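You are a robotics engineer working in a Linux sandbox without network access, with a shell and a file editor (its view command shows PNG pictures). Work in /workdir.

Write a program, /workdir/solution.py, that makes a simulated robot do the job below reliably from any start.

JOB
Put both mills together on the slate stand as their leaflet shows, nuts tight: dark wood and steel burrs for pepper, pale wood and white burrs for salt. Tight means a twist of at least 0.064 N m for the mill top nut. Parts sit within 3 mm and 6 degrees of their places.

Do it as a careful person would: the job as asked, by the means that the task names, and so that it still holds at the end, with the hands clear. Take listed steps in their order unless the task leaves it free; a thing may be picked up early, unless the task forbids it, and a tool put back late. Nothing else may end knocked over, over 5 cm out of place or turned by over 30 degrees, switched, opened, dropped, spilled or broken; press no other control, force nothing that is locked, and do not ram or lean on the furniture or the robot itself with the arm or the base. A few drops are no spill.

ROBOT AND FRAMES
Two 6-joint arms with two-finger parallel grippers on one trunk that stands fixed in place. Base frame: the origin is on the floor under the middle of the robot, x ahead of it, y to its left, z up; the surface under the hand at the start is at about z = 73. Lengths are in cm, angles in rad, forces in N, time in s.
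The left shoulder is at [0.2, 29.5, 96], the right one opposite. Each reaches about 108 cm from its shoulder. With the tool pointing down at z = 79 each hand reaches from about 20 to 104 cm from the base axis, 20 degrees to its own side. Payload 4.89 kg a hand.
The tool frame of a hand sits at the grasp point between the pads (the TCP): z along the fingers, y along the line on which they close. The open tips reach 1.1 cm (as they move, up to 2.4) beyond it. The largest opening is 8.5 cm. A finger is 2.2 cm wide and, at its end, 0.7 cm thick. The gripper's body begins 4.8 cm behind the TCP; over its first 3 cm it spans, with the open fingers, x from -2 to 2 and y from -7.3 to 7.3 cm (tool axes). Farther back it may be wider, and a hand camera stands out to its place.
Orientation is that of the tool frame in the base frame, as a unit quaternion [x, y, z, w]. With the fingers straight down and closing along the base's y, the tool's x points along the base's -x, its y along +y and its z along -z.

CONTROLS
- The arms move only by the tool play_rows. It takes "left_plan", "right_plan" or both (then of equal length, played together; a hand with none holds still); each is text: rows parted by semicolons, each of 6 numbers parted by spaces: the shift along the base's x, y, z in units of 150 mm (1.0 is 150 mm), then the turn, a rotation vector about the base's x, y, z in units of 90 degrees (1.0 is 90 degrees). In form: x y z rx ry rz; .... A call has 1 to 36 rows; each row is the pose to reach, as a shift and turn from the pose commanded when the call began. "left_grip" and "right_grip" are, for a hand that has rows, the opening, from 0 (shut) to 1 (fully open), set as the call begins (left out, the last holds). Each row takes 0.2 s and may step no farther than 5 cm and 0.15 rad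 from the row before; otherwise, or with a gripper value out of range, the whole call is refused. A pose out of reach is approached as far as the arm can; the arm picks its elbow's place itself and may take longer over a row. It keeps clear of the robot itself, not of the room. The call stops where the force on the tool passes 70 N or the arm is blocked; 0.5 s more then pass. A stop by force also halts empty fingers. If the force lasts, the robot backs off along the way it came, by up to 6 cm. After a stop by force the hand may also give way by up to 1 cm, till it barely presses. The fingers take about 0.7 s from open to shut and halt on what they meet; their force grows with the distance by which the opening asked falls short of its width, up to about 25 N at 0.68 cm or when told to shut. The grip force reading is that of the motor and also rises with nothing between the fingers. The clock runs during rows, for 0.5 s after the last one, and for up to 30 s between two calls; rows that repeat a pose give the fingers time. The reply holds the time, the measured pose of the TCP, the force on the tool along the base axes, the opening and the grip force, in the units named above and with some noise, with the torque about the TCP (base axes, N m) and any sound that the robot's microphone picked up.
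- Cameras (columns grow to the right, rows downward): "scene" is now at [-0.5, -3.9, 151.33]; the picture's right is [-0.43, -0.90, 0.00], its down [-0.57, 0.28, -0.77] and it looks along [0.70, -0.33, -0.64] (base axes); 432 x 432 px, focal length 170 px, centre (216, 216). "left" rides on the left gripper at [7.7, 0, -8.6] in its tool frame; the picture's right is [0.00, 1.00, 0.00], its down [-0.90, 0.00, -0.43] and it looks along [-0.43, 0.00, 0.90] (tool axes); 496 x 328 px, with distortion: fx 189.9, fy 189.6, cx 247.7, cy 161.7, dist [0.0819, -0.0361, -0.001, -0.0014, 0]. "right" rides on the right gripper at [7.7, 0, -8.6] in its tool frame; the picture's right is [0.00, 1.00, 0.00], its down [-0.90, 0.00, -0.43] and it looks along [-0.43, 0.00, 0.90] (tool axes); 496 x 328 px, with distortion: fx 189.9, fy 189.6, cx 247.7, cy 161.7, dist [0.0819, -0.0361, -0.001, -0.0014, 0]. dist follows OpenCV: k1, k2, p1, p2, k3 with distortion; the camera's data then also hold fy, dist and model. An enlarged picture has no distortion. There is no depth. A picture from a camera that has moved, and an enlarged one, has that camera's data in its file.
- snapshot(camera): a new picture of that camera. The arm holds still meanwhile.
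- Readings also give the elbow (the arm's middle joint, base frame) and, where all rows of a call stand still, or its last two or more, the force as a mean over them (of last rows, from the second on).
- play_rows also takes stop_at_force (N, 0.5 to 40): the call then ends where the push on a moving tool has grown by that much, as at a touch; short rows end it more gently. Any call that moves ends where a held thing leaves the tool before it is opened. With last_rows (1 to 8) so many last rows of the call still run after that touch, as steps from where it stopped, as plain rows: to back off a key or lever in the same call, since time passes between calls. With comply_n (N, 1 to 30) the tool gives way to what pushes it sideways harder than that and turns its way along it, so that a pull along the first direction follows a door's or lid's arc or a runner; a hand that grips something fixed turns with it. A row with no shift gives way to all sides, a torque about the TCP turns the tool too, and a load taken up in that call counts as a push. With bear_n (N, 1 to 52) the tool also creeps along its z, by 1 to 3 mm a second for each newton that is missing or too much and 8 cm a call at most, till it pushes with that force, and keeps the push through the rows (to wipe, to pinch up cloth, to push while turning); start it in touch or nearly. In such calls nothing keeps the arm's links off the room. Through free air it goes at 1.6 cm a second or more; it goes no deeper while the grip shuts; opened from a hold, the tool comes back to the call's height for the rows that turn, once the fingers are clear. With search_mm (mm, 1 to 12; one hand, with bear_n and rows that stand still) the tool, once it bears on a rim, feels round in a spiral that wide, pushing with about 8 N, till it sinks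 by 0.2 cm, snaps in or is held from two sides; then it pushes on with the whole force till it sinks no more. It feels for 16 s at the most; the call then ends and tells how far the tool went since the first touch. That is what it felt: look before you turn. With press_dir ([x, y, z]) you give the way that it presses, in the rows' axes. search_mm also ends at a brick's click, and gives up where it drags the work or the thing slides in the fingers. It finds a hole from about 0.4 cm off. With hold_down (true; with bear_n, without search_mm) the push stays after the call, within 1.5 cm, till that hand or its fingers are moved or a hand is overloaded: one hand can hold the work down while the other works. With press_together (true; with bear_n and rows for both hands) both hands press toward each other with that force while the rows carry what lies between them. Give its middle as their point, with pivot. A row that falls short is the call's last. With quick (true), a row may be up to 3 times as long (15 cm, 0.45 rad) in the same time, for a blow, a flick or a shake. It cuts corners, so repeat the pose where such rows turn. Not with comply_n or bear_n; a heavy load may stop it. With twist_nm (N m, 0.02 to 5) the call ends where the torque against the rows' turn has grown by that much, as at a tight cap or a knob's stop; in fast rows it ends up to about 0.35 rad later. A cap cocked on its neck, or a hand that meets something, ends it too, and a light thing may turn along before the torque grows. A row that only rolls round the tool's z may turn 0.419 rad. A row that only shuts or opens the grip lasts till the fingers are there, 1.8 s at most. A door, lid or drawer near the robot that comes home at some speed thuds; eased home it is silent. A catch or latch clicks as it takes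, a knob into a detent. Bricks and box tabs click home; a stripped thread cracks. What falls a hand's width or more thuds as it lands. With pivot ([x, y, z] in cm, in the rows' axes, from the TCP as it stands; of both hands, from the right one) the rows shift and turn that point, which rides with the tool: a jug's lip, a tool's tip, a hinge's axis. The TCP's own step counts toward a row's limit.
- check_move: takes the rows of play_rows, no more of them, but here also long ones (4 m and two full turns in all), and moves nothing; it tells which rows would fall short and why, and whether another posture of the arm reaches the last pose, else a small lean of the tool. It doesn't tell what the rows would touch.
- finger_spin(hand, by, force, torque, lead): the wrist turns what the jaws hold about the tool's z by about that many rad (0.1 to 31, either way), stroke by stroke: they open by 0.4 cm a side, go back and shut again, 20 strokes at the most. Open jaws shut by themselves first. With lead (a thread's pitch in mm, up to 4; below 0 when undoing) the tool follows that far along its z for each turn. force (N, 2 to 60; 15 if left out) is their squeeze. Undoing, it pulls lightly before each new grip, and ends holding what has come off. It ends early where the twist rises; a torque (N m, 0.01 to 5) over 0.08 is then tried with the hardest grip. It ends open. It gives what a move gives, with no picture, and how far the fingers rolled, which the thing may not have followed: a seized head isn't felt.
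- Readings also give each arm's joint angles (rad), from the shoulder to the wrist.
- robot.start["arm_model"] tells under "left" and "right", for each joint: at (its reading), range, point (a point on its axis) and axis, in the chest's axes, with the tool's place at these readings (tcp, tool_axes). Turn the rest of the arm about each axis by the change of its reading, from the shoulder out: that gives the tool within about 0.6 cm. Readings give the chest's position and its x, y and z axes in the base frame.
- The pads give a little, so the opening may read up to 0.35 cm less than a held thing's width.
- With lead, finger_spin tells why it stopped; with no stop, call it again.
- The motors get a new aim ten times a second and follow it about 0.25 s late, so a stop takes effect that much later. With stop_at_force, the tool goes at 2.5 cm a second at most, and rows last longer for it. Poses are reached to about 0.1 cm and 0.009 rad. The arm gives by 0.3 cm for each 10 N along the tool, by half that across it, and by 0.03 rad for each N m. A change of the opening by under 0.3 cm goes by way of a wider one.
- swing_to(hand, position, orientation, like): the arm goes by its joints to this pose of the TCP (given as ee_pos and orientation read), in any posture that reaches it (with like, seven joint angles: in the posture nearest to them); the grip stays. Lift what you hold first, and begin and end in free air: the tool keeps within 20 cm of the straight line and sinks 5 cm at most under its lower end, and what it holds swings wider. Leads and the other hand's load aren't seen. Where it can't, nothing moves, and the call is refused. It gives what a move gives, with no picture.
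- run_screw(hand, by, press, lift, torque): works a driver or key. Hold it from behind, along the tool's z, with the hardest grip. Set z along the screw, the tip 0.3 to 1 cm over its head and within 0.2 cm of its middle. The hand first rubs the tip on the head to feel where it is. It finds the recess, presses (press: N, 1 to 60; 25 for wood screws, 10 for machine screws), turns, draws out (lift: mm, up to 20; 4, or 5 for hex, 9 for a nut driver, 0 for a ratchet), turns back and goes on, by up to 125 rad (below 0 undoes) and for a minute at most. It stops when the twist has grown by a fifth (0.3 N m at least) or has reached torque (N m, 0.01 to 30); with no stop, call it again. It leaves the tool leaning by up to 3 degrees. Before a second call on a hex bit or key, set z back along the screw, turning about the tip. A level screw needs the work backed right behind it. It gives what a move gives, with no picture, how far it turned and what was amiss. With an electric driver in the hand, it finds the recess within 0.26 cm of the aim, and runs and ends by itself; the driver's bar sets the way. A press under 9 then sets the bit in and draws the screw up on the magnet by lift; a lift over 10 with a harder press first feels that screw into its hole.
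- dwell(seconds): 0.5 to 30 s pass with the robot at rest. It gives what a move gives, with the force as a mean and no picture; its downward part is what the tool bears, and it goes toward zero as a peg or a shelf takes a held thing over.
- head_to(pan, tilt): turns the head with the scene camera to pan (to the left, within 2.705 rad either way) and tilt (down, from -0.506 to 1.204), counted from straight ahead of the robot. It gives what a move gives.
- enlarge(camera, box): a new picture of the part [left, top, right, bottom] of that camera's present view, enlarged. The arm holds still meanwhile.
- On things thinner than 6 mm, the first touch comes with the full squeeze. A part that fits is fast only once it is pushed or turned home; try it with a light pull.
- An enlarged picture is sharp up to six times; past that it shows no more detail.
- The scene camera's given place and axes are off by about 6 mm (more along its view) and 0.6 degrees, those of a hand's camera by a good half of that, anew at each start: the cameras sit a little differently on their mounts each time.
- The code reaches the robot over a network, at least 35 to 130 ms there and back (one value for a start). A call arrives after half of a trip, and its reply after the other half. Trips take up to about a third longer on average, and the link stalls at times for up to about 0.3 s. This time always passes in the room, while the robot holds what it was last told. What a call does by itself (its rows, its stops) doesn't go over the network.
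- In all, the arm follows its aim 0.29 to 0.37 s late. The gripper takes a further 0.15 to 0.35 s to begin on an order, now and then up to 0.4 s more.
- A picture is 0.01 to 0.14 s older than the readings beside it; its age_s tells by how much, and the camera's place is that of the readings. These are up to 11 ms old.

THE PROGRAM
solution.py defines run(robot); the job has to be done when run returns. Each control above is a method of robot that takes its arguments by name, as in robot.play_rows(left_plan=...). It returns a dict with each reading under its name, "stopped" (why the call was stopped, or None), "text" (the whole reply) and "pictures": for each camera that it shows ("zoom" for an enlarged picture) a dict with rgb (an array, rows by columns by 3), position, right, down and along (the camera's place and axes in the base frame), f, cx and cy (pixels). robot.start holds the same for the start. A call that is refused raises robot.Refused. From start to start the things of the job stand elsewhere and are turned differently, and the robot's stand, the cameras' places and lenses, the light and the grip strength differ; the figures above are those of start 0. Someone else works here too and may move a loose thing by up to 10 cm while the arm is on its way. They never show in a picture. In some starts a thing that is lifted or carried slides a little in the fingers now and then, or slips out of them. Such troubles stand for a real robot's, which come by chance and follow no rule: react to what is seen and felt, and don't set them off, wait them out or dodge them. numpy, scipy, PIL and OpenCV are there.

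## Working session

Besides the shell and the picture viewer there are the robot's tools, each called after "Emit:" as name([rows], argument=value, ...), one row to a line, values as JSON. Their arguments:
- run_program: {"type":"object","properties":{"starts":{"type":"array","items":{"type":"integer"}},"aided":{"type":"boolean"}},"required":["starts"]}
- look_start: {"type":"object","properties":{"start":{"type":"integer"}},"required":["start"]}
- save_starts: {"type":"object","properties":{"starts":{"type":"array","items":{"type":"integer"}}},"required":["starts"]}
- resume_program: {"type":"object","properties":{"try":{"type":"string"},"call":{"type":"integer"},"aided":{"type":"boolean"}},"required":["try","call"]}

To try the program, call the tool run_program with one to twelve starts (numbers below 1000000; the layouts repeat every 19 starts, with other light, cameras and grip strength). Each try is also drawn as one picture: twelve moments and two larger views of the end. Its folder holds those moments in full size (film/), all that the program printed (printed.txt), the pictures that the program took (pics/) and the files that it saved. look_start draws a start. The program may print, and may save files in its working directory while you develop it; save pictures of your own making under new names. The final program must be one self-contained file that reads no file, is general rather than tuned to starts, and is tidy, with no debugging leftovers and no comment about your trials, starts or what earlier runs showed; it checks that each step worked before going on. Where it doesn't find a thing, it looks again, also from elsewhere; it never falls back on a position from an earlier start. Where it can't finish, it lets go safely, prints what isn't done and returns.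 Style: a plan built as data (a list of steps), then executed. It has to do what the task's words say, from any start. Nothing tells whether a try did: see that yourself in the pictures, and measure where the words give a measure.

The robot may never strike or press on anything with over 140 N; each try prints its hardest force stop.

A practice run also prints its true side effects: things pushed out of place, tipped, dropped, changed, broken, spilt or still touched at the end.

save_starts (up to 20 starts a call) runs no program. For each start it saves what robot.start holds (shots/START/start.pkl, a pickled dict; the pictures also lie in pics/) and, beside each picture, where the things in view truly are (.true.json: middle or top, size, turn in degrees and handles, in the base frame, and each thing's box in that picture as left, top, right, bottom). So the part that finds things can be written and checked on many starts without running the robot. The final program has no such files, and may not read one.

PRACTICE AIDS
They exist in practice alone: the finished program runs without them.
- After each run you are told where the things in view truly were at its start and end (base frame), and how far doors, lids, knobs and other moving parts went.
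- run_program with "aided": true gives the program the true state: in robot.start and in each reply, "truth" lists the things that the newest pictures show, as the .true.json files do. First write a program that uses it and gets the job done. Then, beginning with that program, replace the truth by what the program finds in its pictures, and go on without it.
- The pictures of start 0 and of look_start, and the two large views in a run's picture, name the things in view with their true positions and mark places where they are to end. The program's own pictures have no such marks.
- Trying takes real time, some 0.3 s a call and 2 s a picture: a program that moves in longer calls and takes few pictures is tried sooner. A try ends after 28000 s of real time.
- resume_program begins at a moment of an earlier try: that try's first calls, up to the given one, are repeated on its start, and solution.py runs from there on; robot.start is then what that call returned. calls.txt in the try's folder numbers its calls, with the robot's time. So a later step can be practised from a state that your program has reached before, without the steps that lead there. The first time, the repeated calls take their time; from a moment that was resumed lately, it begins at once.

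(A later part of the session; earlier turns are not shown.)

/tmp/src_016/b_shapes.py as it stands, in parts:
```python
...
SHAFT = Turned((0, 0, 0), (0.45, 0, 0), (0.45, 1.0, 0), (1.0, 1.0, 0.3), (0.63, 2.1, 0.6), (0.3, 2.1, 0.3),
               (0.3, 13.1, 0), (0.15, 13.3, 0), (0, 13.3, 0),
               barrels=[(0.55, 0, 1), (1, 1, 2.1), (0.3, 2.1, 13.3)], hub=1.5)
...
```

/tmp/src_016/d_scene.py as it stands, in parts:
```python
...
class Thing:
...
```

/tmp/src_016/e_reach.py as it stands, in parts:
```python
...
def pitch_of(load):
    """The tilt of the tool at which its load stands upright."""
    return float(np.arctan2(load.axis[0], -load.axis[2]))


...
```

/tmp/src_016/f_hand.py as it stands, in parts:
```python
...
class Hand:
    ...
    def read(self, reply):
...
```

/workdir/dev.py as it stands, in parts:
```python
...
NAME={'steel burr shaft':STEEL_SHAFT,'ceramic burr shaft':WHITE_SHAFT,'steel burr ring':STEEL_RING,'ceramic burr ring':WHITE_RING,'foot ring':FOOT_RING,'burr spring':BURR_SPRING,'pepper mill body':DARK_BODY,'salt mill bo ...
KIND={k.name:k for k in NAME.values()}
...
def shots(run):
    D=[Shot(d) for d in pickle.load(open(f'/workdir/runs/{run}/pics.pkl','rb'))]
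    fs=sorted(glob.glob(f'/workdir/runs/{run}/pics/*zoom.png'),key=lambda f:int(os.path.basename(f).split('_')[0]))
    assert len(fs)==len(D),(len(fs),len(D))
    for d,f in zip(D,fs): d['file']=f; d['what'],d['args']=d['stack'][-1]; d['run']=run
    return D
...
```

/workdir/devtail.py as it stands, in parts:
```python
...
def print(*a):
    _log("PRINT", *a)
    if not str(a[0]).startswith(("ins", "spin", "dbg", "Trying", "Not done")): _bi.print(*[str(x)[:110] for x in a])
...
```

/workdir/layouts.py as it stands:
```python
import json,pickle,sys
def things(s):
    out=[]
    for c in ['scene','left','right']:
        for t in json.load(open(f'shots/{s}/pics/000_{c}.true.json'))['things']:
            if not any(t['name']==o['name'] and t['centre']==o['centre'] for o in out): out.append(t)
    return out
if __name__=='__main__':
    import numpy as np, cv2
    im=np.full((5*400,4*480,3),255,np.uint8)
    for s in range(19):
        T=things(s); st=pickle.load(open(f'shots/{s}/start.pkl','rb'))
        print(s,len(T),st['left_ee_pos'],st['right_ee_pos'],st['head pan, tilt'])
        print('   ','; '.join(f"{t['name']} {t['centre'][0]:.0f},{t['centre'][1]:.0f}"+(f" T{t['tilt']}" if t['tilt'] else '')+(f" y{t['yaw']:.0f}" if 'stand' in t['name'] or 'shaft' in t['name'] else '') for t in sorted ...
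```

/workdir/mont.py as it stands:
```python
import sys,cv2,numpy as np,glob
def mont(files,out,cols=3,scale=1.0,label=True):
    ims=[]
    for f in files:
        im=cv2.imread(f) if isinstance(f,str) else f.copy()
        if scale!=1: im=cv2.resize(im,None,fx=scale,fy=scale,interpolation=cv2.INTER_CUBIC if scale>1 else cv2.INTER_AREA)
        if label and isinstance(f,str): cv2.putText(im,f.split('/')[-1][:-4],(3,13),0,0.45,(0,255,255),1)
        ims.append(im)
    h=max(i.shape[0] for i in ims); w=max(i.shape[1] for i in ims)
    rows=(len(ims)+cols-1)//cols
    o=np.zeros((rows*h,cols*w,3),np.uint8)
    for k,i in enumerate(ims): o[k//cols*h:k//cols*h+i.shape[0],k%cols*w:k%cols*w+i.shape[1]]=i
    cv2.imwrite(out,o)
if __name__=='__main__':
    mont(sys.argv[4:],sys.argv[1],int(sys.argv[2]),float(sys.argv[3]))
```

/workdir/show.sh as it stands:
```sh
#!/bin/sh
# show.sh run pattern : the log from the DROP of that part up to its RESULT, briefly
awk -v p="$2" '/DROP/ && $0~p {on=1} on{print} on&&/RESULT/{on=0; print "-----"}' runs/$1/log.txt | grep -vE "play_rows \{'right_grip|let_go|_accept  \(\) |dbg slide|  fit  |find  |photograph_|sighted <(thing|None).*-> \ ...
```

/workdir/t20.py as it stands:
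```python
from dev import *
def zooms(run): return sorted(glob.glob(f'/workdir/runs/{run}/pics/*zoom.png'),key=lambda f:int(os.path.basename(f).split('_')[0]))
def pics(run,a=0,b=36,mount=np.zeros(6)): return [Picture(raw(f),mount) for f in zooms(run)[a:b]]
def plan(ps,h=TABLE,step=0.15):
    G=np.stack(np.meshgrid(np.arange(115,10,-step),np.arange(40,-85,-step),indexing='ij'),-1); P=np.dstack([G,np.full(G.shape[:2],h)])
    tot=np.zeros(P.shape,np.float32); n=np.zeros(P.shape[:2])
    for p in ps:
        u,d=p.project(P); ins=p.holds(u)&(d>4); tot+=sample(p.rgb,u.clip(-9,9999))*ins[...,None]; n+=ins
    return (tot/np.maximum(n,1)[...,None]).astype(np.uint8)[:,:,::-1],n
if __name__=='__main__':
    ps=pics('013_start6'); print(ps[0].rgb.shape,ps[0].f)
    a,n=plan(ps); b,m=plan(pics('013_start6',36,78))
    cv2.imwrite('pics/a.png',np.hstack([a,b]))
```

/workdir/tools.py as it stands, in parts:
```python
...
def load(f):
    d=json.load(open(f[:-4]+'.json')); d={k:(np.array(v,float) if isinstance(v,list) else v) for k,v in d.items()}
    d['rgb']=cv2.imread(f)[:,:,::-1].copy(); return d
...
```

View /tmp/a.png

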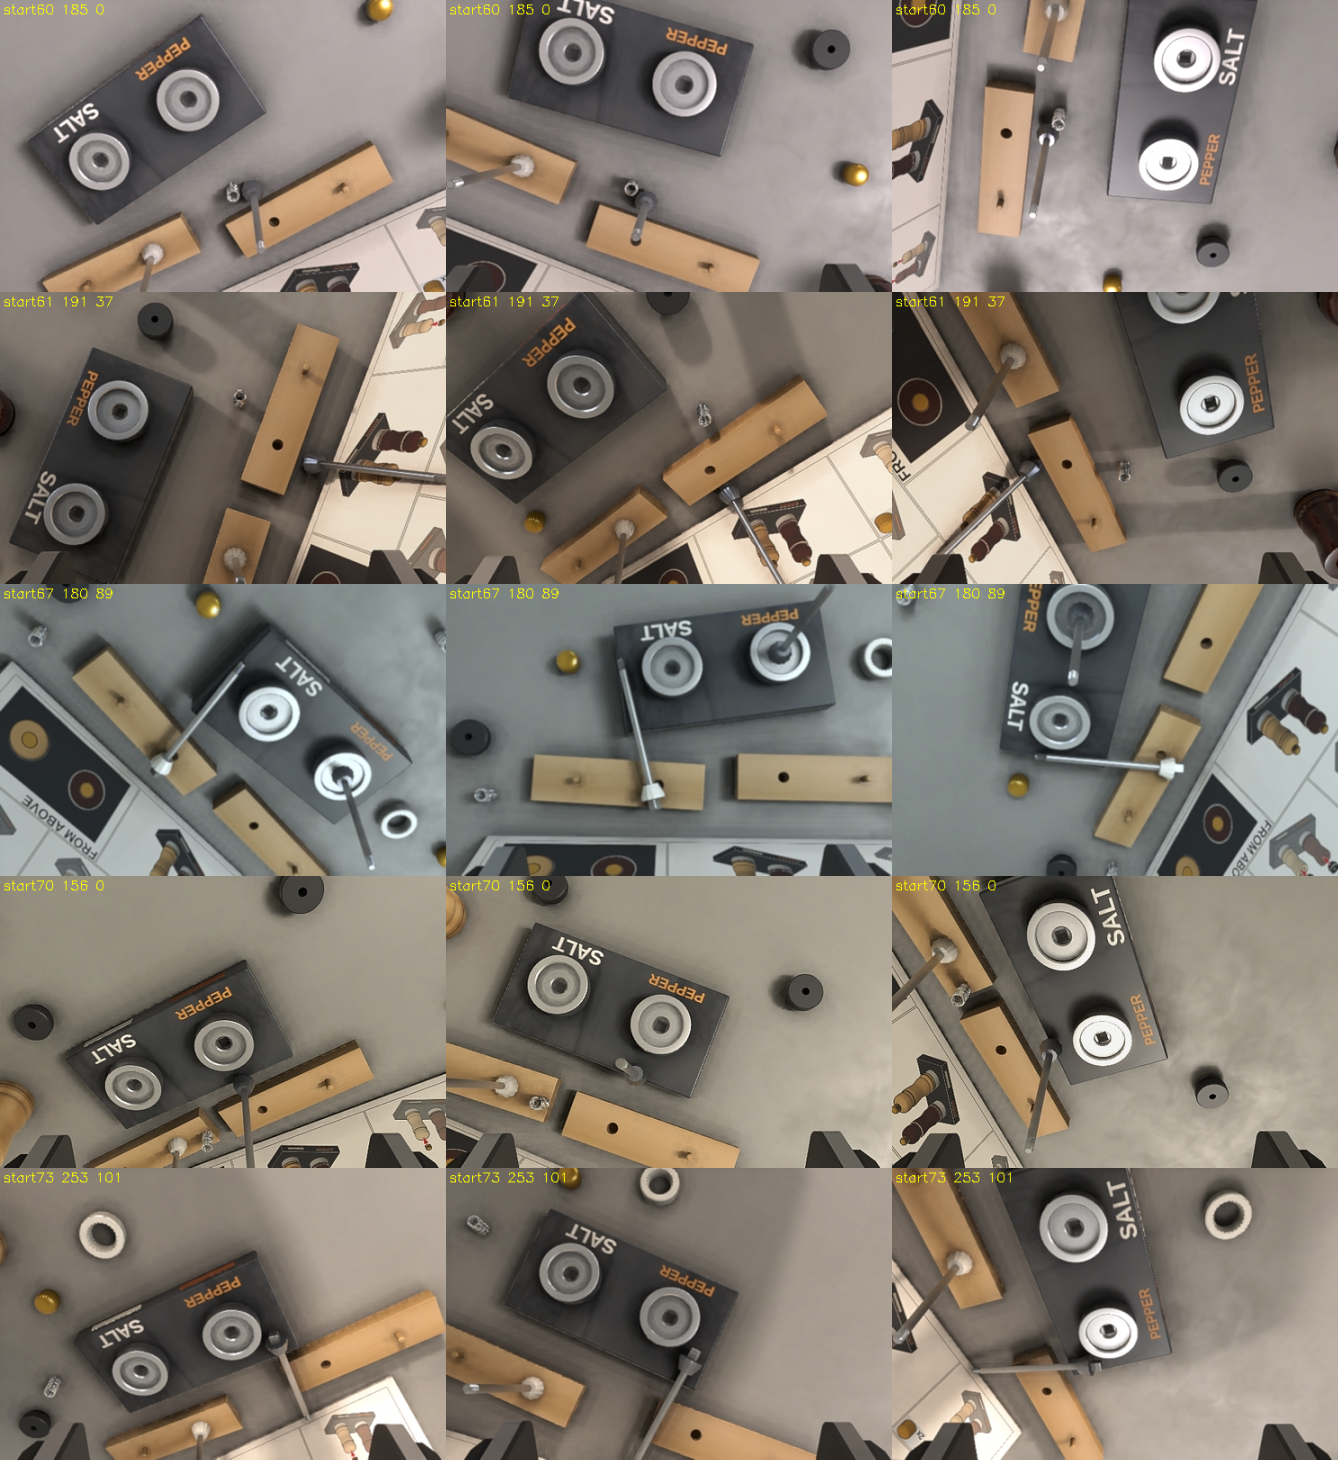

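```bash
cd /workdir && ./show.sh 016_start61 "pale head" 190 | head -40; for r in runs/015_start*; do grep -H -E "(examine|inspect).*head.*z(-|0\.[0-8])" $r/log.txt | sed -E 's/ +/ /g' | cut -c1-170 | head -12; done; cat t37.py
```

```text
[721 t1555] DROP pale head pose[ 92.47 -43.61 89.32][-40. -20.]
[725 t1563] PRINT Trying again: the pale head slipped out of the fingers.
[736 t1585] search (, , ) 0.80
[736 t1585] _search (<pale head [ 87.98 -40.35 87.65] z1.00>) upright (, , ) -> ((1.62, pale head, [ 91.87 -44.43 73. ], ), (0.09, pale head, [ 98.47 -57.33 73. ], )) 
[736 t1585] _search (<pale head [ 87.98 -40.35 87.65] z1.00>) lying (, , ) -> list12 
[736 t1585] _search (<pale head [ 87.98 -40.35 87.65] z1.00>) on top (, , ) -> ((0.07, pale head, [ 89.66 -29.08 77.87], ), (0.07, pale head, [ 89.39 -35.34 77.87], ), (0.06, pale head, [ 89
[736 t1585] _search (<pale head [ 87.98 -40.35 87.65] z1.00>) leaning (, , ) -> list19 
[736 t1585] _accept (<pale head [ 87.98 -40.35 87.65] z1.00>) list32 -> ((<pale head [ 91.84 -44.41 74.7 ] z-1.00>, 1.91)) 
[736 t1585] examine <pale head [ 91.84 -44.41 74.7 ] z-1.00>
[742 t1630] inspect <pale head [ 91.84 -44.41 74.7 ] z-1.00> (, ) -> <pale head [ 91.88 -44.35 74.7 ] z-1.00> 
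[742 t1630] _accept (<pale head [ 91.88 -44.35 74.7 ] z-1.00>) () -> () 
[742 t1630] choose pale head [ 72.66 -28.65 84.6 ]
[742 t1630] choose -> (G[c4.8 <pale head [ 91.88 -44.35 74.7 ] z-1.00> pose[ 90.64 -44.13 75.86][-10. -45.] pitch135], False) 
[742 t1630] take G[c4.8 <pale head [ 91.88 -44.35 74.7 ] z-1.00> pose[ 90.64 -44.13 75.86][-10. -45.] pitch135]
[753 t1676] set_down 
[759 t1696] examine <pale head [ 73.29 -12.71 75.42] z-0.17>
[764 t1708] inspect <pale head [ 73.29 -12.71 75.42] z-0.17> (, ) -> <pale head [ 72.41 -12.91 75.45] z-0.10> 
[764 t1708] choose pale head [ 72.66 -28.65 84.6 ]
[764 t1708] choose -> (G[c3.7 <pale head [ 72.41 -12.91 75.45] z-0.10> pose[ 72.41 -13.62 77.12][-90. 20.] pitch-76], True) 
[764 t1708] take G[c3.7 <pale head [ 72.41 -12.91 75.45] z-0.10> pose[ 72.41 -13.62 77.12][-90. 20.] pitch-76]
[775 t1736] insert 1
[778 t1749] follow_slide 
[782 t1758] PRINT ins pale head 1 rise 0.0 left 0.01 False [ 5. -75.] (0, 0)
[784 t1762] seated <pale head [ 72.66 -28.65 86.3 ] z1.00> 1
[787 t1768] PRINT dbg glance pale head [0. 0. 0.11] 0.37
[787 t1768] seated -> True 
[787 t1768] RESULT fit the pale head of the salt mill True True 250
-----
runs/015_start45/log.txt:[272 t555] inspect <dark head [58.31 -0.14 74.7 ] z1.00> (, ) -> <dark head [58.33 -0.12 74.7 ] z-1.00> cpu1
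runs/015_start45/log.txt:[289 t607] examine <dark head [61.91 2.01 75.44] z0.19>
runs/015_start45/log.txt:[294 t619] inspect <dark head [61.91 2.01 75.44] z0.19> (, ) -> <dark head [61.91 2.01 75.44] z0.19> cpu1
runs/015_start45/log.txt:[308 t648] inspect <dark head [61.57 -1.34 74.7 ] z1.00> (, ) -> <dark head [61.5 -1.24 74.7 ] z-1.00> cpu1
runs/015_start45/log.txt:[326 t705] examine <dark head [63.93 3.99 75.44] z0.19>
runs/015_start45/log.txt:[331 t716] inspect <dark head [63.93 3.99 75.44] z0.19> (, ) -> <dark head [63.93 3.99 75.44] z0.19> cpu1
runs/015_start45/log.txt:[343 t740] inspect <dark head [68.4 4.66 74.7 ] z1.00> (, ) -> <dark head [68.4 4.68 74.7 ] z-1.00> cpu1
runs/015_start45/log.txt:[362 t798] examine <dark head [63.98 7.99 75.44] z0.19>
runs/015_start45/log.txt:[369 t812] inspect <dark head [63.98 7.99 75.44] z0.19> (, ) -> <dark head [63.98 7.99 75.44] z0.19> cpu1
runs/015_start45/log.txt:[382 t839] inspect <dark head [68.51 7.96 74.7 ] z1.00> (, ) -> <dark head [68.46 8. 74.7 ] z-1.00> cpu1
runs/015_start45/log.txt:[404 t904] examine <dark head [65.88 8.01 75.44] z0.19>
runs/015_start45/log.txt:[410 t916] inspect <dark head [65.88 8.01 75.44] z0.19> (, ) -> <dark head [65.88 8.01 75.44] z0.19> cpu1
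runs/015_start49/log.txt:[351 t729] inspect <pale head [ 45.56 -37.75 74.7 ] z1.00> (, ) -> <pale head [ 45.62 -37.68 74.7 ] z-1.00> cpu1
runs/015_start49/log.txt:[366 t782] examine <pale head [42.09 6.11 75.44] z0.19>
runs/015_start49/log.txt:[372 t796] inspect <pale head [42.09 6.11 75.44] z0.19> (, ) -> <pale head [42.09 6.11 75.44] z0.19> cpu1
runs/015_start49/log.txt:[389 t829] inspect <pale head [38.96 7.85 74.7 ] z1.00> (, ) -> <pale head [38.96 7.89 74.7 ] z-1.00> cpu1
runs/015_start49/log.txt:[404 t878] examine <pale head [44.08 8.02 75.44] z0.19>
runs/015_start49/log.txt:[411 t891] inspect <pale head [44.08 8.02 75.44] z0.19> (, ) -> <pale head [47.33 6.16 75.14] z0.07> cpu1
runs/015_start49/log.txt:[485 t1020] inspect <pale head [41.84 6.09 74.7 ] z1.00> (, ) -> <pale head [39.27 5.45 74.7 ] z-1.00> cpu1
runs/015_start49/log.txt:[503 t1074] examine <pale head [42.14 6.03 75.44] z0.19>
runs/015_start49/log.txt:[510 t1089] inspect <pale head [42.14 6.03 75.44] z0.19> (, ) -> <pale head [42.14 6.03 75.44] z0.19> cpu1
runs/015_start49/log.txt:[527 t1122] inspect <pale head [45.56 3.72 74.7 ] z1.00> (, ) -> <pale head [45.56 3.8 74.7 ] z-1.00> cpu1
runs/015_start49/log.txt:[543 t1175] examine <pale head [44.09 7.93 75.44] z0.19>
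runs/015_start49/log.txt:[549 t1187] inspect <pale head [44.09 7.93 75.44] z0.19> (, ) -> <pale head [44.09 7.93 75.44] z0.19> cpu1
# mock planner: inverted heads on the saved benches, and the odd drops of run 015
from t19 import *
from t29 import C,case
import dev
TP=pickle.load(open('truepose.pkl','rb'))
dev.print=lambda *a:out.append(a[0][14:50]) if a[0].startswith('Trying') else None
def go(B,part,side,label):
    global out
    R=Fake(0); J=Job(R); J.bench=B; out=[]
    J.hand.picture=lambda *a:None; B.sighted=lambda p,*a:p.origin; J.follow_slide=lambda:None; J.seated=lambda *a:True
    J.examine=lambda p:(list(J.close_ups(p,52,2.2)),p.put(p.origin,p.frame,True),out.append(f'ex z{p.axis[2]:.1f} {p.middle[:2].round()}'))
    def find(k,s):
        if not part.sure: raise Lost('lost')
    J.find=find; t0=J.take
    def take(g): out.append(f'{"" if g.part is part else g.part.kind.name} c{g.cost:.1f} y{np.degrees(g.pose[3]):.0f} t{np.degrees(g.pose[4]):.0f} p{np.degrees(pitch_of(g.load)):.0f} h{-g.load.origin@g.load.axis:.0f}'); R.armed=True; R.closing=False; t0(g)
    J.take=take; J.hand.holds=lambda k:True; t=time.time()
    try: J.perform(Step('',Job.fit,(side,part.kind))); ok='ok  '
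    except Lost as e: ok='FAIL'
    builtins.print(ok,label,part.kind.name,f'cpu{time.time()-t:.0f}','; '.join(out)[:220],flush=True)
if sys.argv[1]=='head':
  rng=np.random.default_rng(1)
  for st in [0,1,2,3,4,5,6,7,9,11,13,16,18]:
    B=bench(st); side=int(rng.choice([-1,1])); kinds=dict(MILLS.values())
    for l in range(6):
        for s in (-1,1): B.add(next(p for p in B.loose if p.kind is kinds[s][l]),s)
    part=next(p for p in B.loose if p.kind is kinds[side][6]); o=part.middle; part.lose(); F=turn((0,1,0),np.pi)
    if side==1: B.add(next(p for p in B.loose if p.kind is DARK_HEAD),-1)
    while True:
        spot=np.r_[(o+rng.uniform(0,0.6)*(B.boss(side)-o))[:2]+rng.normal(0,7,2),TABLE]; org=resting(HEAD,F,spot)
        if spot[0]>30 and all(t.distance(org+HEAD.hull()@F.T).min()>0.02 for t in B.solids()): break
    part.put(org,F,True); go(B,part,side,f'{st} {spot[:2].round()}')
else:
  for i in TP:
    if i==47: continue
    B,part,_=case(C[i]); part.put(*TP[i],True); n={FOOT:0,SHAFT:1}[part.shape]
    side=next(s for s,ks in MILLS.values() if ks[n] is part.kind and len(B.fitted[s])==n); go(B,part,side,f"{i} {C[i]['truth']['tilt']}")
```

```bash
cd /workdir && cat t34.py; cat t36.py; sed -n 1,60p t19.py; cat t22.py
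```

```text
# propose(thorough) on the drop cases
from t29 import *
TP=pickle.load(open('truepose.pkl','rb'))
sel=sys.argv[1:]
for i,c in enumerate(C):
    k=KIND[c['kind']]
    if i==47 or not (str(i) in sel or ('odd' in sel and i in TP or 'rest' in sel and i not in TP) and f'h{i%2}' in sel): continue
    B,part,ps=case(c); t=time.time(); out=[]
    for batch in B.propose(ps,0.8,True):
        d=np.linalg.norm(part.middle-c['truth']['centre']); lean=np.degrees(np.arccos(part.axis[2].clip(-1,1)))
        if k.shape is SHAFT: v=part.at(z=9.3)-TP[i][0]; al=v@TP[i][1][:,2]; d=np.linalg.norm(v-al*TP[i][1][:,2])+max(abs(al-9.3)-1.6,0)+(part.axis@TP[i][1][:,2]<0.98)
        out.append(f"{'OK ' if d<0.5 and abs(lean-c['truth']['tilt'])<10 else ''}m{batch[0][1]:.2f} d{d:.1f} lean{lean:.0f} low{part.origin[2]-k.shape.drop(part.axis)-TABLE:.1f}"); part.lose()
        if len(out)==3: break
    print(i,c['kind'][:11],c['truth']['tilt'],f"{time.time()-t:.0f}s",' | '.join(out),flush=True)
# inspect on the close-ups that followed the drops
from t29 import *
TP=pickle.load(open('truepose.pkl','rb'))
for i,c in enumerate(C):
    if i not in TP or i==47 or f'h{i%2}' not in sys.argv: continue
    k=KIND[c['kind']]; nxt=min([d['call'] for d in C if d['run']==c['run'] and d['call']>c['call']]+[9999]); seen=[]
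    D=[d for d in shots(c['run']) if c['call']<d.call<nxt and d.what=='examine' and parse(d.args)[0] is k]
    for _,g in itertools.groupby(D,key=lambda d:d.args):
        g=list(g)[:2]; _,mid,z=parse(g[0].args)
        if any(np.linalg.norm(mid-m)<1.5 for m in seen) or (flat_distance(mid,Thing(k.shape,*TP[i]).middle)>5)!=('far' in sys.argv): continue
        seen.append(mid); B,part,_=case(c); ps=[d.pic() for d in g]; T=Thing(k.shape,*TP[i])
        T0=[t for t in g[0].truth if NAME.get(t['name']) is k and np.linalg.norm(np.subtract(t['centre'],c['truth']['centre']))<0.3]
        if not T0: continue
        # seed: best standard attitude at the logged middle
        fr=[f for f in attitudes(k.shape,k.leans) if abs(f[2,2]-z)<0.03] or attitudes(k.shape,[np.degrees(np.arccos(z))])
        f=max(fr,key=lambda f:match(k.shape,mid-f[:,2]*k.shape.height/2,f,ps,np.zeros((1,3)),None,0.3)[0]); out=[]
        for seed in [(mid-f[:,2]*k.shape.height/2,f)]+([(T.origin+[.2,-.2,.2],turn(UP,0.03)@T.frame)] if flat_distance(mid,T.middle)<5 else []):
            part.put(*seed); B.inspect(part,ps)
            if not part.sure: out.append('lost'); continue
            qs=[p.without([],B.solids(B.walls+[part])) for p in ps]; w=merit(k,*settle(k.shape,part.origin,part.frame,qs,not at_rest(k,part.frame)))
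            d=np.linalg.norm(part.middle-c['truth']['centre']); out.append(f"m{w:.2f} d{d:.2f} ang{np.degrees(angle_between(part.axis,T.axis)):.0f} {'flat' if at_rest(k,part.frame) else ''}")
        if 'far' not in sys.argv or out!=['lost']: print(i,c['kind'][:11],c['truth']['tilt'],f"off {flat_distance(mid,T.middle):.1f}",' | '.join(out),flush=True)
# mock robot: checks the planner and the job logic on the saved benches
from t22 import *
class Fake:
    class Refused(Exception): pass
    def __init__(s,st):
        s.start=pickle.load(open(f'shots/{st}/start.pkl','rb')); s.p=np.array(s.start['right_ee_pos'],float); s.R=Rotation.from_quat(s.start['right_orientation']).as_matrix(); s.w=8.5; s.yaw=0.; s.job=None; s.t=0; s.held=None; s.calls=0
    def rep(s,stopped=None):
        y=np.arctan2(-s.R[0,1],s.R[1,1]); s.yaw+=wrap(y-s.yaw)
        return {'right_ee_pos':s.p.copy(),'right_orientation':Rotation.from_matrix(s.R).as_quat(),'right_width':s.w,'stopped':stopped,'right_joint angles':[s.yaw,0,0,0,0,0,0],'left_ee_pos':LEFT_PARK,'right_ft_force':[0,0,0],'right_moment':[0,0,0],'text':'','t':s.t,'right_grip_force':20}
    def play_rows(s,right_plan=None,left_plan=None,right_grip=None,**k):
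        s.calls+=1
        if right_plan:
            rows=np.array([r.split() for r in right_plan.split(';')],float); assert len(rows)<=36,len(rows)
            d=np.diff(np.r_[np.zeros((1,6)),rows],axis=0); assert np.linalg.norm(d[:,:3],axis=1).max()*15<5
            Rs=Rotation.from_rotvec(np.r_[np.zeros((1,3)),rows[:,3:]]*np.pi/2); assert (Rs[1:]*Rs[:-1].inv()).magnitude().max()<0.15
            R0=s.R
            for r in rows:
                s.R=turn(r[3:]*np.pi/2,1)@R0; s.rep()
            s.p=s.p+rows[-1,:3]*15; s.t+=0.2*len(rows)+0.6
        if right_grip is not None:
            w=right_grip*8.5; s.w=w+0.6 if w<s.w-1 and s.p[2]<86.5 and s.closing else w; s.closing=s.w>1.7 and not s.closing and s.armed; s.armed=False
        return s.rep()
    closing=False; armed=False
    def finger_spin(s,**k): s.w+=0.8; return s.rep('the twist')
def test(st):
    R=Fake(st); J=Job(R); B=J.bench=bench(st); B.fitted={-1:[],1:[]}; out=[]
    for p in B.loose:
        if not p.sure: p.put(np.array([50.,0,73]),PLAIN)
    J.hand.picture=lambda *a:None; J.follow_slide=lambda:None; J.hand.holds=lambda k:True
    B.sighted=lambda p,*a:p.origin
    J.seated=lambda part,side:(next(J.close_ups(Thing(part.shape,B.boss(side,part.kind.seat),B.stand.frame,part.kind),42,1.5,[B.stand])),True)[1]
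    J.examine=lambda p:(out.append('EXAMINE'),list(J.close_ups(p,52,2.2)),p.put(p.origin,p.frame,True))
    t0=J.take
    def take(g): out.append(f'{g.part.kind.name[:12]} c{g.cost:.1f} y{np.degrees(g.pose[3]):.0f} t{np.degrees(g.pose[4]):.0f}'+('V' if g.back[2]==1 and g.pose[4] else '')); R.armed=True; R.closing=False; t0(g)
    J.take=take; t=time.time()
    J.hand.enlarge=lambda b:None; J.photograph_table(OVERVIEW); J.photograph_table(CROSS_VIEW)
    for p in B.loose:
        n=len(list(J.close_ups(p,52,2.2))),len(J.photograph_around(p.middle))
        if n!=(2,3): out.append(f'VIEWS {n} {p.kind.name}')
    R.t=0; R.calls=0; t=time.time()
    for step in make_plan()[2:]:
        try: J.perform(step)
        except Lost as e: out.append(f'FAIL {step.what} {e}'); break
    _p(st,round(time.time()-t),'simt',round(R.t),R.calls,'; '.join(o for o in out if not o.endswith('t0') or 'FAIL' in o))
import builtins
_p=builtins.print
import dev
dev.print=lambda *a:None if a[0] in('ins',) else _p(*a)
if __name__=='__main__':
  for st in map(int,sys.argv[1:]): test(st)
# offline first survey on the 013/012 pictures
from t20 import *
from layouts import things
import resource
KINDS=[k for _,ks in MILLS.values() for k in ks]
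RUNS={st:f'013_start{st}' for st in (0,1,3,4,9,11,13,15,16,6,7,18)}; RUNS.update({2:'012_start2',5:'012_start5'})
def first(st,run=None):
    run=run or RUNS[st]; ps=pics(run); B=Bench(MILLS.values()); B.fitted={-1:[],1:[]}; t=[time.time()]
    B.find_room(ps); B.find_stand(ps); t.append(time.time())
    a=78 if run in('013_start6','013_start7') else 36
    m=None if run=='013_start18' else B.calibrate(list(zip(pics(run,a,a+10),[-1,1]*5)))
    if m is not None:
        for p in ps: p.remount(m)
    B.find_room(ps); B.find_holders(ps); t.append(time.time())
    W={}
    for batch in B.propose(ps,0.9,False): W.update(batch); t.append(time.time())
    t.append(time.time())
    T=truth(st) if st<12 else things(st)
    S=[t for t in T if 'stand' in t['name']][0]
    print(st,'t',np.diff(t).round(0),'MB',resource.getrusage(0).ru_maxrss//1024,'walls',[w.origin[:2].round(1).tolist() for w in B.walls],'stand',((B.stand.origin-S['centre'])[:2].round(2),round(np.degrees(B.stand.yaw)-S['yaw'],1)),m is not None,'hold',[h.sure and round(np.degrees(h.yaw)) for h in B.holders])
    out=[]
    for p in B.loose:
        if not p.sure: out.append('MISSING '+p.kind.name); continue
        c=[t for t in T if NAME.get(t['name']) is p.kind]
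        d=min([np.linalg.norm(p.middle-t['centre']) for t in c]+[99])
        if d>0.4 or W[p]<1.2 or p.axis[2]<.99: out.append(f'{p.kind.name} {p.middle.round(1)} d{d:.2f} m{W[p]:.2f} z{p.axis[2]:.1f}')
    print('    ',len(T),out)
    pickle.dump([(x.origin,x.frame,x.sure) for x in [B.leaflet,B.stand,*B.holders]]+[[(p.kind.name,p.origin,p.frame,p.sure) for p in B.loose],[(w.origin,w.frame) for w in B.walls],m],open(f'/workdir/bench{st}.pkl','wb'))
def bench(st):
    B=Bench(MILLS.values()); D=pickle.load(open(f'/workdir/bench{st}.pkl','rb')); B.fitted={-1:[],1:[]}
    for x,d in zip([B.leaflet,B.stand,*B.holders],D): x.origin,x.frame,x.sure=d
    B.loose=[Thing(KIND[n].shape,o,f,KIND[n],s) for n,o,f,s in D[-3]]
    B.walls=[Thing(WALL,o,f,sure=True) for o,f in D[-2]]
    return B
if __name__=='__main__':
    for st in map(int,sys.argv[1:]): first(st)
```

```bash
cd /workdir && ./show.sh 016_start67 "white burr shaft" 170 | grep -v "_search\|_accept" | head -70;  ./show.sh 016_start73 "steel burr shaft" 170 | grep -v "_search\|_accept" | head -60
```

```text
[177 t356] DROP white burr shaft pose[ 70.69 -34.52 93.83][ -0. -31.]
[180 t363] PRINT Trying again: the white burr shaft slipped out of the fingers.
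[189 t382] search (, , ) 0.80
[189 t382] examine <white burr shaft [ 66.83 -36.35 75.85] z0.03>
[194 t422] inspect <white burr shaft [ 66.83 -36.35 75.85] z0.03> (, ) -> <white burr shaft [ 66.9 -36.27 75.7 ] z0.01> 
[194 t422] choose white burr shaft [ 61.37 -33.31 75.5 ]
[194 t422] choose -> (G[c1.9 <white burr shaft [ 66.9 -36.27 75.7 ] z0.01> pose[ 68.9 -35.8 77.77][-167. 0.] pitch-89], False) 
[194 t422] take G[c1.9 <white burr shaft [ 66.9 -36.27 75.7 ] z0.01> pose[ 68.9 -35.8 77.77][-167. 0.] pitch-89]
[205 t462] set_down 
[212 t484] examine <white burr shaft [58.06 8.03 73.67] z-0.06>
[217 t494] inspect <white burr shaft [58.06 8.03 73.67] z-0.06> (, ) -> <white burr shaft [58.12 8.89 73.67] z-0.06> 
[217 t494] choose white burr shaft [ 61.37 -33.31 75.5 ]
[217 t494] choose -> (G[c2.7 <white burr shaft [58.12 8.89 73.67] z-0.06> pose[61.08 8.91 75.85][ 0. 25.] pitch-68], True) 
[217 t494] take G[c2.7 <white burr shaft [58.12 8.89 73.67] z-0.06> pose[61.08 8.91 75.85][ 0. 25.] pitch-68]
[228 t524] insert 1
[231 t538] follow_slide 
[236 t545] play_rows {'stop_at_force': 5} [59.01, -33.62, 86.33] w 0.62 gf 19.4 f [-0.8, 0.7, 1.5] m [0.01, 0.0, 0.01] STOP7 
[236 t545] PRINT ins white burr shaft 1 rise 0.0 left 1.34 True [ 8. -68.] (0, 0)
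[242 t554] play_rows {'stop_at_force': 5} [59.13, -34.03, 86.29] w 0.62 gf 19.3 f [0.1, -0.2, 1.5] m [-0.02, -0.04, 0.01] STOP7 
[242 t554] PRINT ins white burr shaft 1 rise 0.0 left 1.31 True [ 19. -68.] (0, 0)
[249 t565] play_rows {'stop_at_force': 5} [58.93, -33.12, 86.28] w 0.62 gf 19.0 f [-0.6, 0.2, 0.0] m [0.03, -0.03, 0.02] STOP7 
[249 t565] PRINT ins white burr shaft 1 rise 0.0 left 1.31 True [ -3. -68.] (0, 0)
[256 t578] play_rows {'stop_at_force': 5} [59.43, -34.39, 86.31] w 0.62 gf 19.1 f [-0.8, 0.2, 2.1] m [0.02, 0.01, -0.01] STOP6 
[256 t578] PRINT ins white burr shaft 1 rise 0.0 left 1.32 True [ 30. -68.] (0, 0)
[262 t590] play_rows {'stop_at_force': 5} [59.04, -32.73, 86.28] w 0.62 gf 19.8 f [0.4, -0.8, 1.9] m [-0.01, -0.03, 0.04] STOP7 
[262 t590] PRINT ins white burr shaft 1 rise 0.0 left 1.29 True [-14. -68.] (0, 0)
[275 t612] play_rows {'stop_at_force': 5} [59.56, -34.88, 86.28] w 0.62 gf 19.5 f [0.2, -0.4, -0.9] m [-0.04, 0.01, 0.0] STOP7 
[275 t612] PRINT ins white burr shaft 1 rise 0.0 left 1.3 True [ 41. -68.] (0, 0)
[283 t628] play_rows {'stop_at_force': 5} [59.2, -32.28, 86.12] w 0.55 gf 19.0 f [0.8, -0.2, 0.3] m [0.01, -0.06, 0.0] STOP7 
[283 t628] PRINT ins white burr shaft 1 rise 0.0 left 1.14 True [-25. -68.] (0, 0)
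[294 t649] play_rows {'stop_at_force': 5} [60.01, -35.15, 86.15] w 0.55 gf 19.4 f [-0.5, 0.0, 0.6] m [-0.01, -0.03, -0.01] STOP8 
[294 t649] PRINT ins white burr shaft 1 rise 0.0 left 1.17 True [ 53. -68.] (0, 0)
[298 t658] follow_slide 
[301 t661] play_rows {'stop_at_force': 5} [59.16, -33.64, 86.17] w 0.55 gf 19.4 f [-0.2, -0.5, 0.8] m [-0.02, -0.03, 0.0] STOP7 
[301 t661] PRINT ins white burr shaft 1 rise 0.0 left 1.17 True [ 8. -68.] (0.18, 0)
[307 t671] play_rows {'stop_at_force': 5} [59.39, -33.96, 86.17] w 0.55 gf 19.5 f [0.4, -0.4, 0.3] m [-0.02, -0.03, -0.02] STOP7 
[307 t671] PRINT ins white burr shaft 1 rise 0.0 left 1.19 True [ 19. -68.] (0.18, 0)
[312 t679] play_rows {'stop_at_force': 5} [59.22, -33.13, 86.12] w 0.55 gf 20.0 f [-0.1, -0.1, -0.8] m [0.02, -0.01, -0.04] STOP7 
[312 t679] PRINT ins white burr shaft 1 rise 0.0 left 1.14 True [ -3. -68.] (0.18, 0)
[325 t700] play_rows {'stop_at_force': 5} [59.42, -34.33, 86.12] w 0.55 gf 19.6 f [0.4, -0.2, 1.0] m [-0.01, -0.03, -0.04] STOP7 
[325 t700] PRINT ins white burr shaft 1 rise 0.0 left 1.15 True [ 30. -68.] (0.18, 0)
[336 t719] play_rows {'stop_at_force': 5} [59.32, -32.72, 86.13] w 0.55 gf 19.5 f [0.6, 0.1, 1.0] m [-0.05, -0.03, 0.01] STOP7 
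[336 t719] PRINT ins white burr shaft 1 rise 0.0 left 1.15 True [-14. -68.] (0.18, 0)
[342 t732] play_rows {'stop_at_force': 5} [59.72, -34.73, 86.12] w 0.55 gf 19.6 f [-0.9, 0.3, 0.4] m [0.03, 0.0, 0.03] STOP7 
[342 t732] PRINT ins white burr shaft 1 rise 0.0 left 1.14 True [ 41. -68.] (0.18, 0)
[349 t747] play_rows {'stop_at_force': 5} [59.41, -32.35, 86.15] w 0.55 gf 19.4 f [-0.3, -0.2, 1.2] m [-0.02, -0.1, 0.03] STOP7 
[349 t747] PRINT ins white burr shaft 1 rise 0.0 left 1.16 True [-25. -68.] (0.18, 0)
[357 t763] play_rows {'stop_at_force': 5} [60.06, -35.0, 86.14] w 0.55 gf 19.9 f [0.8, 0.4, 0.7] m [-0.01, 0.0, -0.01] STOP7 
[357 t763] PRINT ins white burr shaft 1 rise 0.0 left 1.16 True [ 53. -68.] (0.18, 0)
[361 t772] follow_slide 
[369 t782] play_rows {'stop_at_force': 5} [58.86, -33.62, 86.11] w 0.55 gf 19.5 f [0.4, 0.6, 0.9] m [0.02, -0.01, 0.0] STOP7 
[369 t782] PRINT ins white burr shaft 1 rise 0.0 left 1.14 True [ 8. -68.] (-0.18, 0)
[376 t793] play_rows {'stop_at_force': 5} [58.95, -34.19, 86.14] w 0.55 gf 19.5 f [0.6, 1.0, -0.1] m [0.02, -0.02, 0.03] STOP8 
[376 t793] PRINT ins white burr shaft 1 rise 0.0 left 1.16 True [ 19. -68.] (-0.18, 0)
[383 t804] play_rows {'stop_at_force': 5} [58.74, -33.18, 86.13] w 0.55 gf 19.4 f [-0.2, 0.4, -0.1] m [0.01, -0.09, -0.03] STOP7 
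[383 t804] PRINT ins white burr shaft 1 rise 0.0 left 1.15 True [ -3. -68.] (-0.18, 0)
[390 t817] play_rows {'stop_at_force': 5} [59.25, -34.63, 86.13] w 0.55 gf 19.1 f [0.1, 0.7, -0.4] m [0.03, -0.05, -0.02] STOP7 
[390 t817] PRINT ins white burr shaft 1 rise 0.0 left 1.15 True [ 30. -68.] (-0.18, 0)
[400 t835] play_rows {'stop_at_force': 5} [58.91, -32.71, 86.14] w 0.55 gf 19.6 f [0.3, 0.2, 1.1] m [0.03, -0.09, 0.03] STOP7 
[400 t835] PRINT ins white burr shaft 1 rise 0.0 left 1.16 True [-14. -68.] (-0.18, 0)
[411 t854] play_rows {'stop_at_force': 5} [59.41, -34.91, 86.16] w 0.55 gf 19.4 f [0.2, 0.3, 0.8] m [0.03, -0.05, 0.0] STOP7 
[411 t854] PRINT ins white burr shaft 1 rise 0.0 left 1.17 True [ 41. -68.] (-0.18, 0)
[419 t870] play_rows {'stop_at_force': 5} [59.14, -32.2, 86.17] w 0.55 gf 20.1 f [-0.5, 0.2, 1.2] m [0.0, 0.02, 0.05] STOP6 
[419 t870] PRINT ins white burr shaft 1 rise 0.0 left 1.18 True [-25. -68.] (-0.18, 0)
[432 t893] play_rows {'stop_at_force': 5} [59.73, -35.39, 86.15] w 0.55 gf 19.4 f [0.1, -0.2, 0.2] m [-0.01, -0.03, 0.01] STOP7 
[432 t893] PRINT ins white burr shaft 1 rise 0.0 left 1.17 True [ 53. -68.] (-0.18, 0)
[434 t896] PRINT Trying again: the white burr shaft does not go on.
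[434 t896] set_down 
[440 t917] examine <white burr shaft [58. 8.05 73.67] z-0.06>
[446 t929] inspect <white burr shaft [58. 8.05 73.67] z-0.06> (, ) -> <white burr shaft [57.91 7.96 73.67] z-0.06> 
[249 t552] DROP steel burr shaft pose[ 66.93 -28.3 91.76][ 0. 14.]
[253 t560] PRINT Trying again: the steel burr shaft slipped out of the fingers.
[264 t580] search (, , ) 0.80
[264 t580] sighted <thing [ 70.61 -22.43 73.8 ] z1.00> (, , ) 0.60 -> . 
[264 t580] examine <steel burr shaft [ 70.15 -29.47 75.44] z-0.18>
[268 t618] inspect <steel burr shaft [ 70.15 -29.47 75.44] z-0.18> (, ) -> <steel burr shaft [ 70.16 -29.4 75.42] z-0.21> 
[268 t618] choose steel burr shaft [ 61.88 -31.55 75.5 ]
[268 t618] choose -> (G[c1.6 <steel burr shaft [ 70.16 -29.4 75.42] z-0.21> pose[ 74.94 -30.11 76.53][-8. 5.] pitch-97], False) 
[268 t618] take G[c1.6 <steel burr shaft [ 70.16 -29.4 75.42] z-0.21> pose[ 74.94 -30.11 76.53][-8. 5.] pitch-97]
[276 t645] set_down 
[282 t661] examine <steel burr shaft [52.03 -9.95 73.67] z-0.06>
[287 t670] inspect <steel burr shaft [52.03 -9.95 73.67] z-0.06> (, ) -> <steel burr shaft [52.16 -9.99 73.67] z-0.06> 
[287 t670] choose steel burr shaft [ 61.88 -31.55 75.5 ]
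[287 t670] choose -> (G[c2.3 <steel burr shaft [52.16 -9.99 73.67] z-0.06> pose[54.69 -9.76 75.84][ 5. 20.] pitch-73], True) 
[287 t670] take G[c2.3 <steel burr shaft [52.16 -9.99 73.67] z-0.06> pose[54.69 -9.76 75.84][ 5. 20.] pitch-73]
[294 t695] insert -1
[295 t698] play_rows {} [54.66, -9.74, 90.25] w 0.0 gf 30.2 f [0.2, -0.8, -0.2] m [-0.03, -0.01, -0.01] STOP11 the held thing left the tool; the commanded pose is now the
[295 t698] PRINT Trying again: the steel burr shaft slipped out of the fingers.
[306 t720] search (, , ) 0.80
[306 t720] examine <steel burr shaft [28.46 8.13 73.67] z-0.06>
[311 t761] inspect <steel burr shaft [28.46 8.13 73.67] z-0.06> (, ) -> <steel burr shaft [28.46 8.13 73.67] z-0.06> 
[311 t761] examine <steel burr shaft [56.31 -9.14 73.67] z-0.06>
[316 t775] inspect <steel burr shaft [56.31 -9.14 73.67] z-0.06> (, ) -> <steel burr shaft [56.27 -9.08 73.67] z-0.06> 
[316 t775] choose steel burr shaft [ 61.88 -31.55 75.5 ]
[316 t775] choose -> (G[c2.3 <steel burr shaft [56.27 -9.08 73.67] z-0.06> pose[58.79 -8.81 75.84][ 6. 20.] pitch-73], True) 
[316 t775] take G[c2.3 <steel burr shaft [56.27 -9.08 73.67] z-0.06> pose[58.79 -8.81 75.84][ 6. 20.] pitch-73]
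[324 t802] insert -1
[327 t813] follow_slide 
[332 t820] play_rows {'stop_at_force': 5} [59.67, -31.32, 85.5] w 0.57 gf 36.4 f [-0.6, 0.3, 1.1] m [0.03, -0.04, 0.0] STOP8 
[332 t820] PRINT ins steel burr shaft -1 rise 0.0 left 1.01 True [ -4. -73.] (0, 0)
[342 t835] play_rows {'stop_at_force': 5} [59.46, -31.75, 85.48] w 0.57 gf 36.0 f [0.2, 0.2, 0.2] m [-0.02, -0.04, 0.0] STOP8 
[342 t835] PRINT ins steel burr shaft -1 rise 0.0 left 0.98 True [ 7. -73.] (0, 0)
[350 t847] play_rows {'stop_at_force': 5} [59.56, -31.03, 85.49] w 0.57 gf 35.9 f [-0.5, -0.1, 1.3] m [0.02, -0.08, 0.0] STOP8 
[350 t847] PRINT ins steel burr shaft -1 rise 0.0 left 0.98 True [-15. -73.] (0, 0)
[362 t868] play_rows {'stop_at_force': 5} [59.56, -32.27, 85.52] w 0.57 gf 36.2 f [-0.4, -0.1, -0.2] m [0.02, 0.01, 0.01] STOP9 
[362 t868] PRINT ins steel burr shaft -1 rise 0.0 left 1.01 True [ 18. -73.] (0, 0)
[372 t886] play_rows {'stop_at_force': 5} [59.85, -30.53, 85.5] w 0.57 gf 36.3 f [-0.8, 0.3, 1.3] m [0.0, -0.01, 0.01] STOP7 
[372 t886] PRINT ins steel burr shaft -1 rise 0.0 left 0.99 True [-26. -73.] (0, 0)
[381 t904] play_rows {'stop_at_force': 5} [59.81, -32.67, 85.51] w 0.57 gf 36.2 f [0.7, -0.2, 0.5] m [-0.02, -0.03, 0.0] STOP8 
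[381 t904] PRINT ins steel burr shaft -1 rise 0.0 left 1.02 True [ 29. -73.] (0, 0)
[389 t920] play_rows {'stop_at_force': 5} [59.97, -30.1, 85.49] w 0.57 gf 36.3 f [0.4, 0.0, -0.5] m [-0.01, -0.01, 0.03] STOP8 
[389 t920] PRINT ins steel burr shaft -1 rise 0.0 left 1.0 True [-37. -73.] (0, 0)
[396 t936] play_rows {'stop_at_force': 5} [60.15, -33.02, 85.52] w 0.57 gf 36.7 f [-0.9, 0.2, 0.4] m [0.03, -0.03, -0.05] STOP8 
[396 t936] PRINT ins steel burr shaft -1 rise 0.0 left 1.03 True [ 41. -73.] (0, 0)
[400 t945] follow_slide 
[403 t949] play_rows {'stop_at_force': 5} [59.7, -31.34, 85.55] w 0.57 gf 36.3 f [0.1, -0.3, -0.2] m [-0.01, -0.04, -0.02] STOP8 
[403 t949] PRINT ins steel burr shaft -1 rise 0.0 left 1.04 True [ -4. -73.] (0.18, 0)
[407 t956] play_rows {'stop_at_force': 5} [59.74, -31.79, 85.54] w 0.57 gf 36.6 f [0.4, -0.4, 0.2] m [-0.01, -0.02, 0.0] STOP8 
[407 t956] PRINT ins steel burr shaft -1 rise 0.0 left 1.05 True [ 7. -73.] (0.18, 0)
[410 t962] play_rows {'stop_at_force': 5} [59.8, -30.86, 85.55] w 0.57 gf 36.1 f [-0.3, -0.3, 1.1] m [-0.02, -0.07, 0.02] STOP8 
[410 t962] PRINT ins steel burr shaft -1 rise 0.0 left 1.06 True [-15. -73.] (0.18, 0)
[416 t974] play_rows {'stop_at_force': 5} [59.83, -32.21, 85.54] w 0.57 gf 36.4 f [1.0, 0.1, 1.8] m [0.03, -0.07, 0.02] STOP7 
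[416 t974] PRINT ins steel burr shaft -1 rise 0.0 left 1.05 True [ 18. -73.] (0.18, 0)
[426 t992] play_rows {'stop_at_force': 5} [60.02, -30.61, 85.55] w 0.57 gf 36.4 f [-0.8, 1.0, 1.0] m [-0.01, -0.01, -0.03] STOP8 
[426 t992] PRINT ins steel burr shaft -1 rise 0.0 left 1.06 True [-26. -73.] (0.18, 0)
[435 t1010] play_rows {'stop_at_force': 5} [59.94, -32.6, 85.57] w 0.57 gf 36.3 f [0.3, 0.3, 1.9] m [0.03, -0.05, 0.03] STOP8 
[435 t1010] PRINT ins steel burr shaft -1 rise 0.0 left 1.08 True [ 29. -73.] (0.18, 0)
[441 t1024] play_rows {'stop_at_force': 5} [60.05, -30.2, 85.54] w 0.57 gf 36.4 f [-0.9, -0.4, 0.1] m [0.0, 0.06, 0.0] STOP8 
[441 t1024] PRINT ins steel burr shaft -1 rise 0.0 left 1.05 True [-37. -73.] (0.18, 0)
[450 t1042] play_rows {'stop_at_force': 5} [60.26, -33.06, 85.57] w 0.57 gf 36.0 f [0.8, -0.1, 1.0] m [-0.01, -0.04, -0.01] STOP8 
```

```bash
cd /workdir && cat > t39.py <<'E'
from dev import *
for run in sorted(os.path.basename(p) for p in glob.glob('/workdir/runs/016_start*')):
    L=open(f'/workdir/runs/{run}/log.txt').read().split('\n'); last=None
    for d in shots(run):
        if d.what=='follow_slide' and 'shaft' in d.load[0]:
            k=KIND[d.load[0]]; H=Thing(SHAFT,d.place+d.frame@d.load[1],d.frame@d.load[2]); pitch=np.degrees(pitch_of(Thing(SHAFT,d.load[1],d.load[2])))
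            T=[t for t in d.truth if NAME.get(t['name']) is k]
            ins=[l.split('left')[1].split()[0] for l in L if 'PRINT ins' in l and k.name in l and int(l[1:].split()[0])>d.call][:9]
            if abs(pitch)>30: print(run[4:],d.call,k.name[:5],f'p{pitch:.0f} h{-d.load[1]@d.load[2][:,2]:.1f}',[( (np.array(t['centre'])-H.middle).round(2).tolist(),t['tilt'],t['yaw']) for t in T],' '.join(ins))
E
python t39.py
```

```text
start57 199 white p-73 h9.1 [([0.06, -0.03, -0.1], 1, -109.0)] 0.58 0.16
start58 402 steel p-68 h9.4 [([0.04, 0.02, 0.04], 0, 87.0)] 0.07
start59 175 steel p-68 h9.4 [([0.07, -0.03, 0.05], 0, -107.0)] 0.4 0.47 0.07
start59 279 white p-73 h9.0 [([-0.01, 0.02, -0.05], 0, 5.0)] 0.5 0.57 0.13
start61 591 white p-73 h9.1 [([-0.0, 0.01, -0.01], 0, -103.0)] 0.48 0.09
start63 264 steel p-74 h9.1 [([0.05, -0.04, -0.01], 0, -143.0)] 0.57 0.58 0.55 0.53 0.53 0.49 0.53 0.14
start63 402 white p-73 h9.0 [([0.01, -0.04, -0.02], 0, 65.0)] 0.47 0.06
start67 232 white p-68 h9.5 [([0.57, 0.08, -0.03], 11, -33.0)] 1.34 1.31 1.31 1.32 1.29 1.3 1.14 1.17 1.17
start67 299 white p-68 h9.5 [([0.36, 0.06, -0.19], 8, -37.0)] 1.17 1.19 1.14 1.15 1.15 1.14 1.16 1.16 1.14
start67 362 white p-68 h9.5 [([0.31, 0.1, -0.17], 5, -37.0)] 1.14 1.16 1.15 1.15 1.16 1.17 1.18 1.17 0.98
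start67 460 white p-68 h9.3 [([0.1, -0.06, -0.01], 3, -37.0)] 0.98 0.99 1.0 0.51 0.5 0.66 0.68 0.53 0.52
start67 522 white p-68 h9.3 [([0.06, -0.05, -0.49], 1, -38.0)] 0.52 0.53 0.52 0.5 0.51 0.47 0.48 0.09
start69 220 steel p68 h9.6 [([-0.04, -0.18, -0.05], 3, -35.0)] 1.04 1.03 1.03 1.05 1.06 1.06 1.08 1.07 0.71
start69 284 steel p68 h9.6 [([0.03, -0.21, -0.08], 3, -40.0)] 0.71 0.63 0.64 0.6 0.78 0.72 0.76 0.35
start69 407 white p-58 h9.5 [([-0.0, 0.09, -0.03], 0, -45.0)] 0.54 0.58 0.55 0.52 0.52 0.51 0.51 0.12
start73 328 steel p-73 h9.0 [([0.21, -0.02, 0.05], 4, -80.0)] 1.01 0.98 0.98 1.01 0.99 1.02 1.0 1.03 1.04
start73 401 steel p-73 h9.0 [([0.21, -0.02, -0.08], 3, -80.0)] 1.04 1.05 1.06 1.05 1.06 1.08 1.05 1.07 0.55
start73 455 steel p-73 h9.0 [([0.14, 0.08, -0.11], 2, -79.0)] 0.55 0.62 0.19
start73 522 white p-73 h9.1 [([0.05, -0.01, -0.02], 0, -55.0)] 0.57 0.55 0.49 0.1
start75 186 steel p-73 h9.0 [([0.04, -0.1, -0.03], 0, 41.0)] 0.55 0.54 0.54 0.53 0.52 0.47 0.49 0.12
start75 325 white p-73 h9.0 [([0.04, -0.04, -0.09], 0, 9.0)] 0.49 0.57 0.13
```

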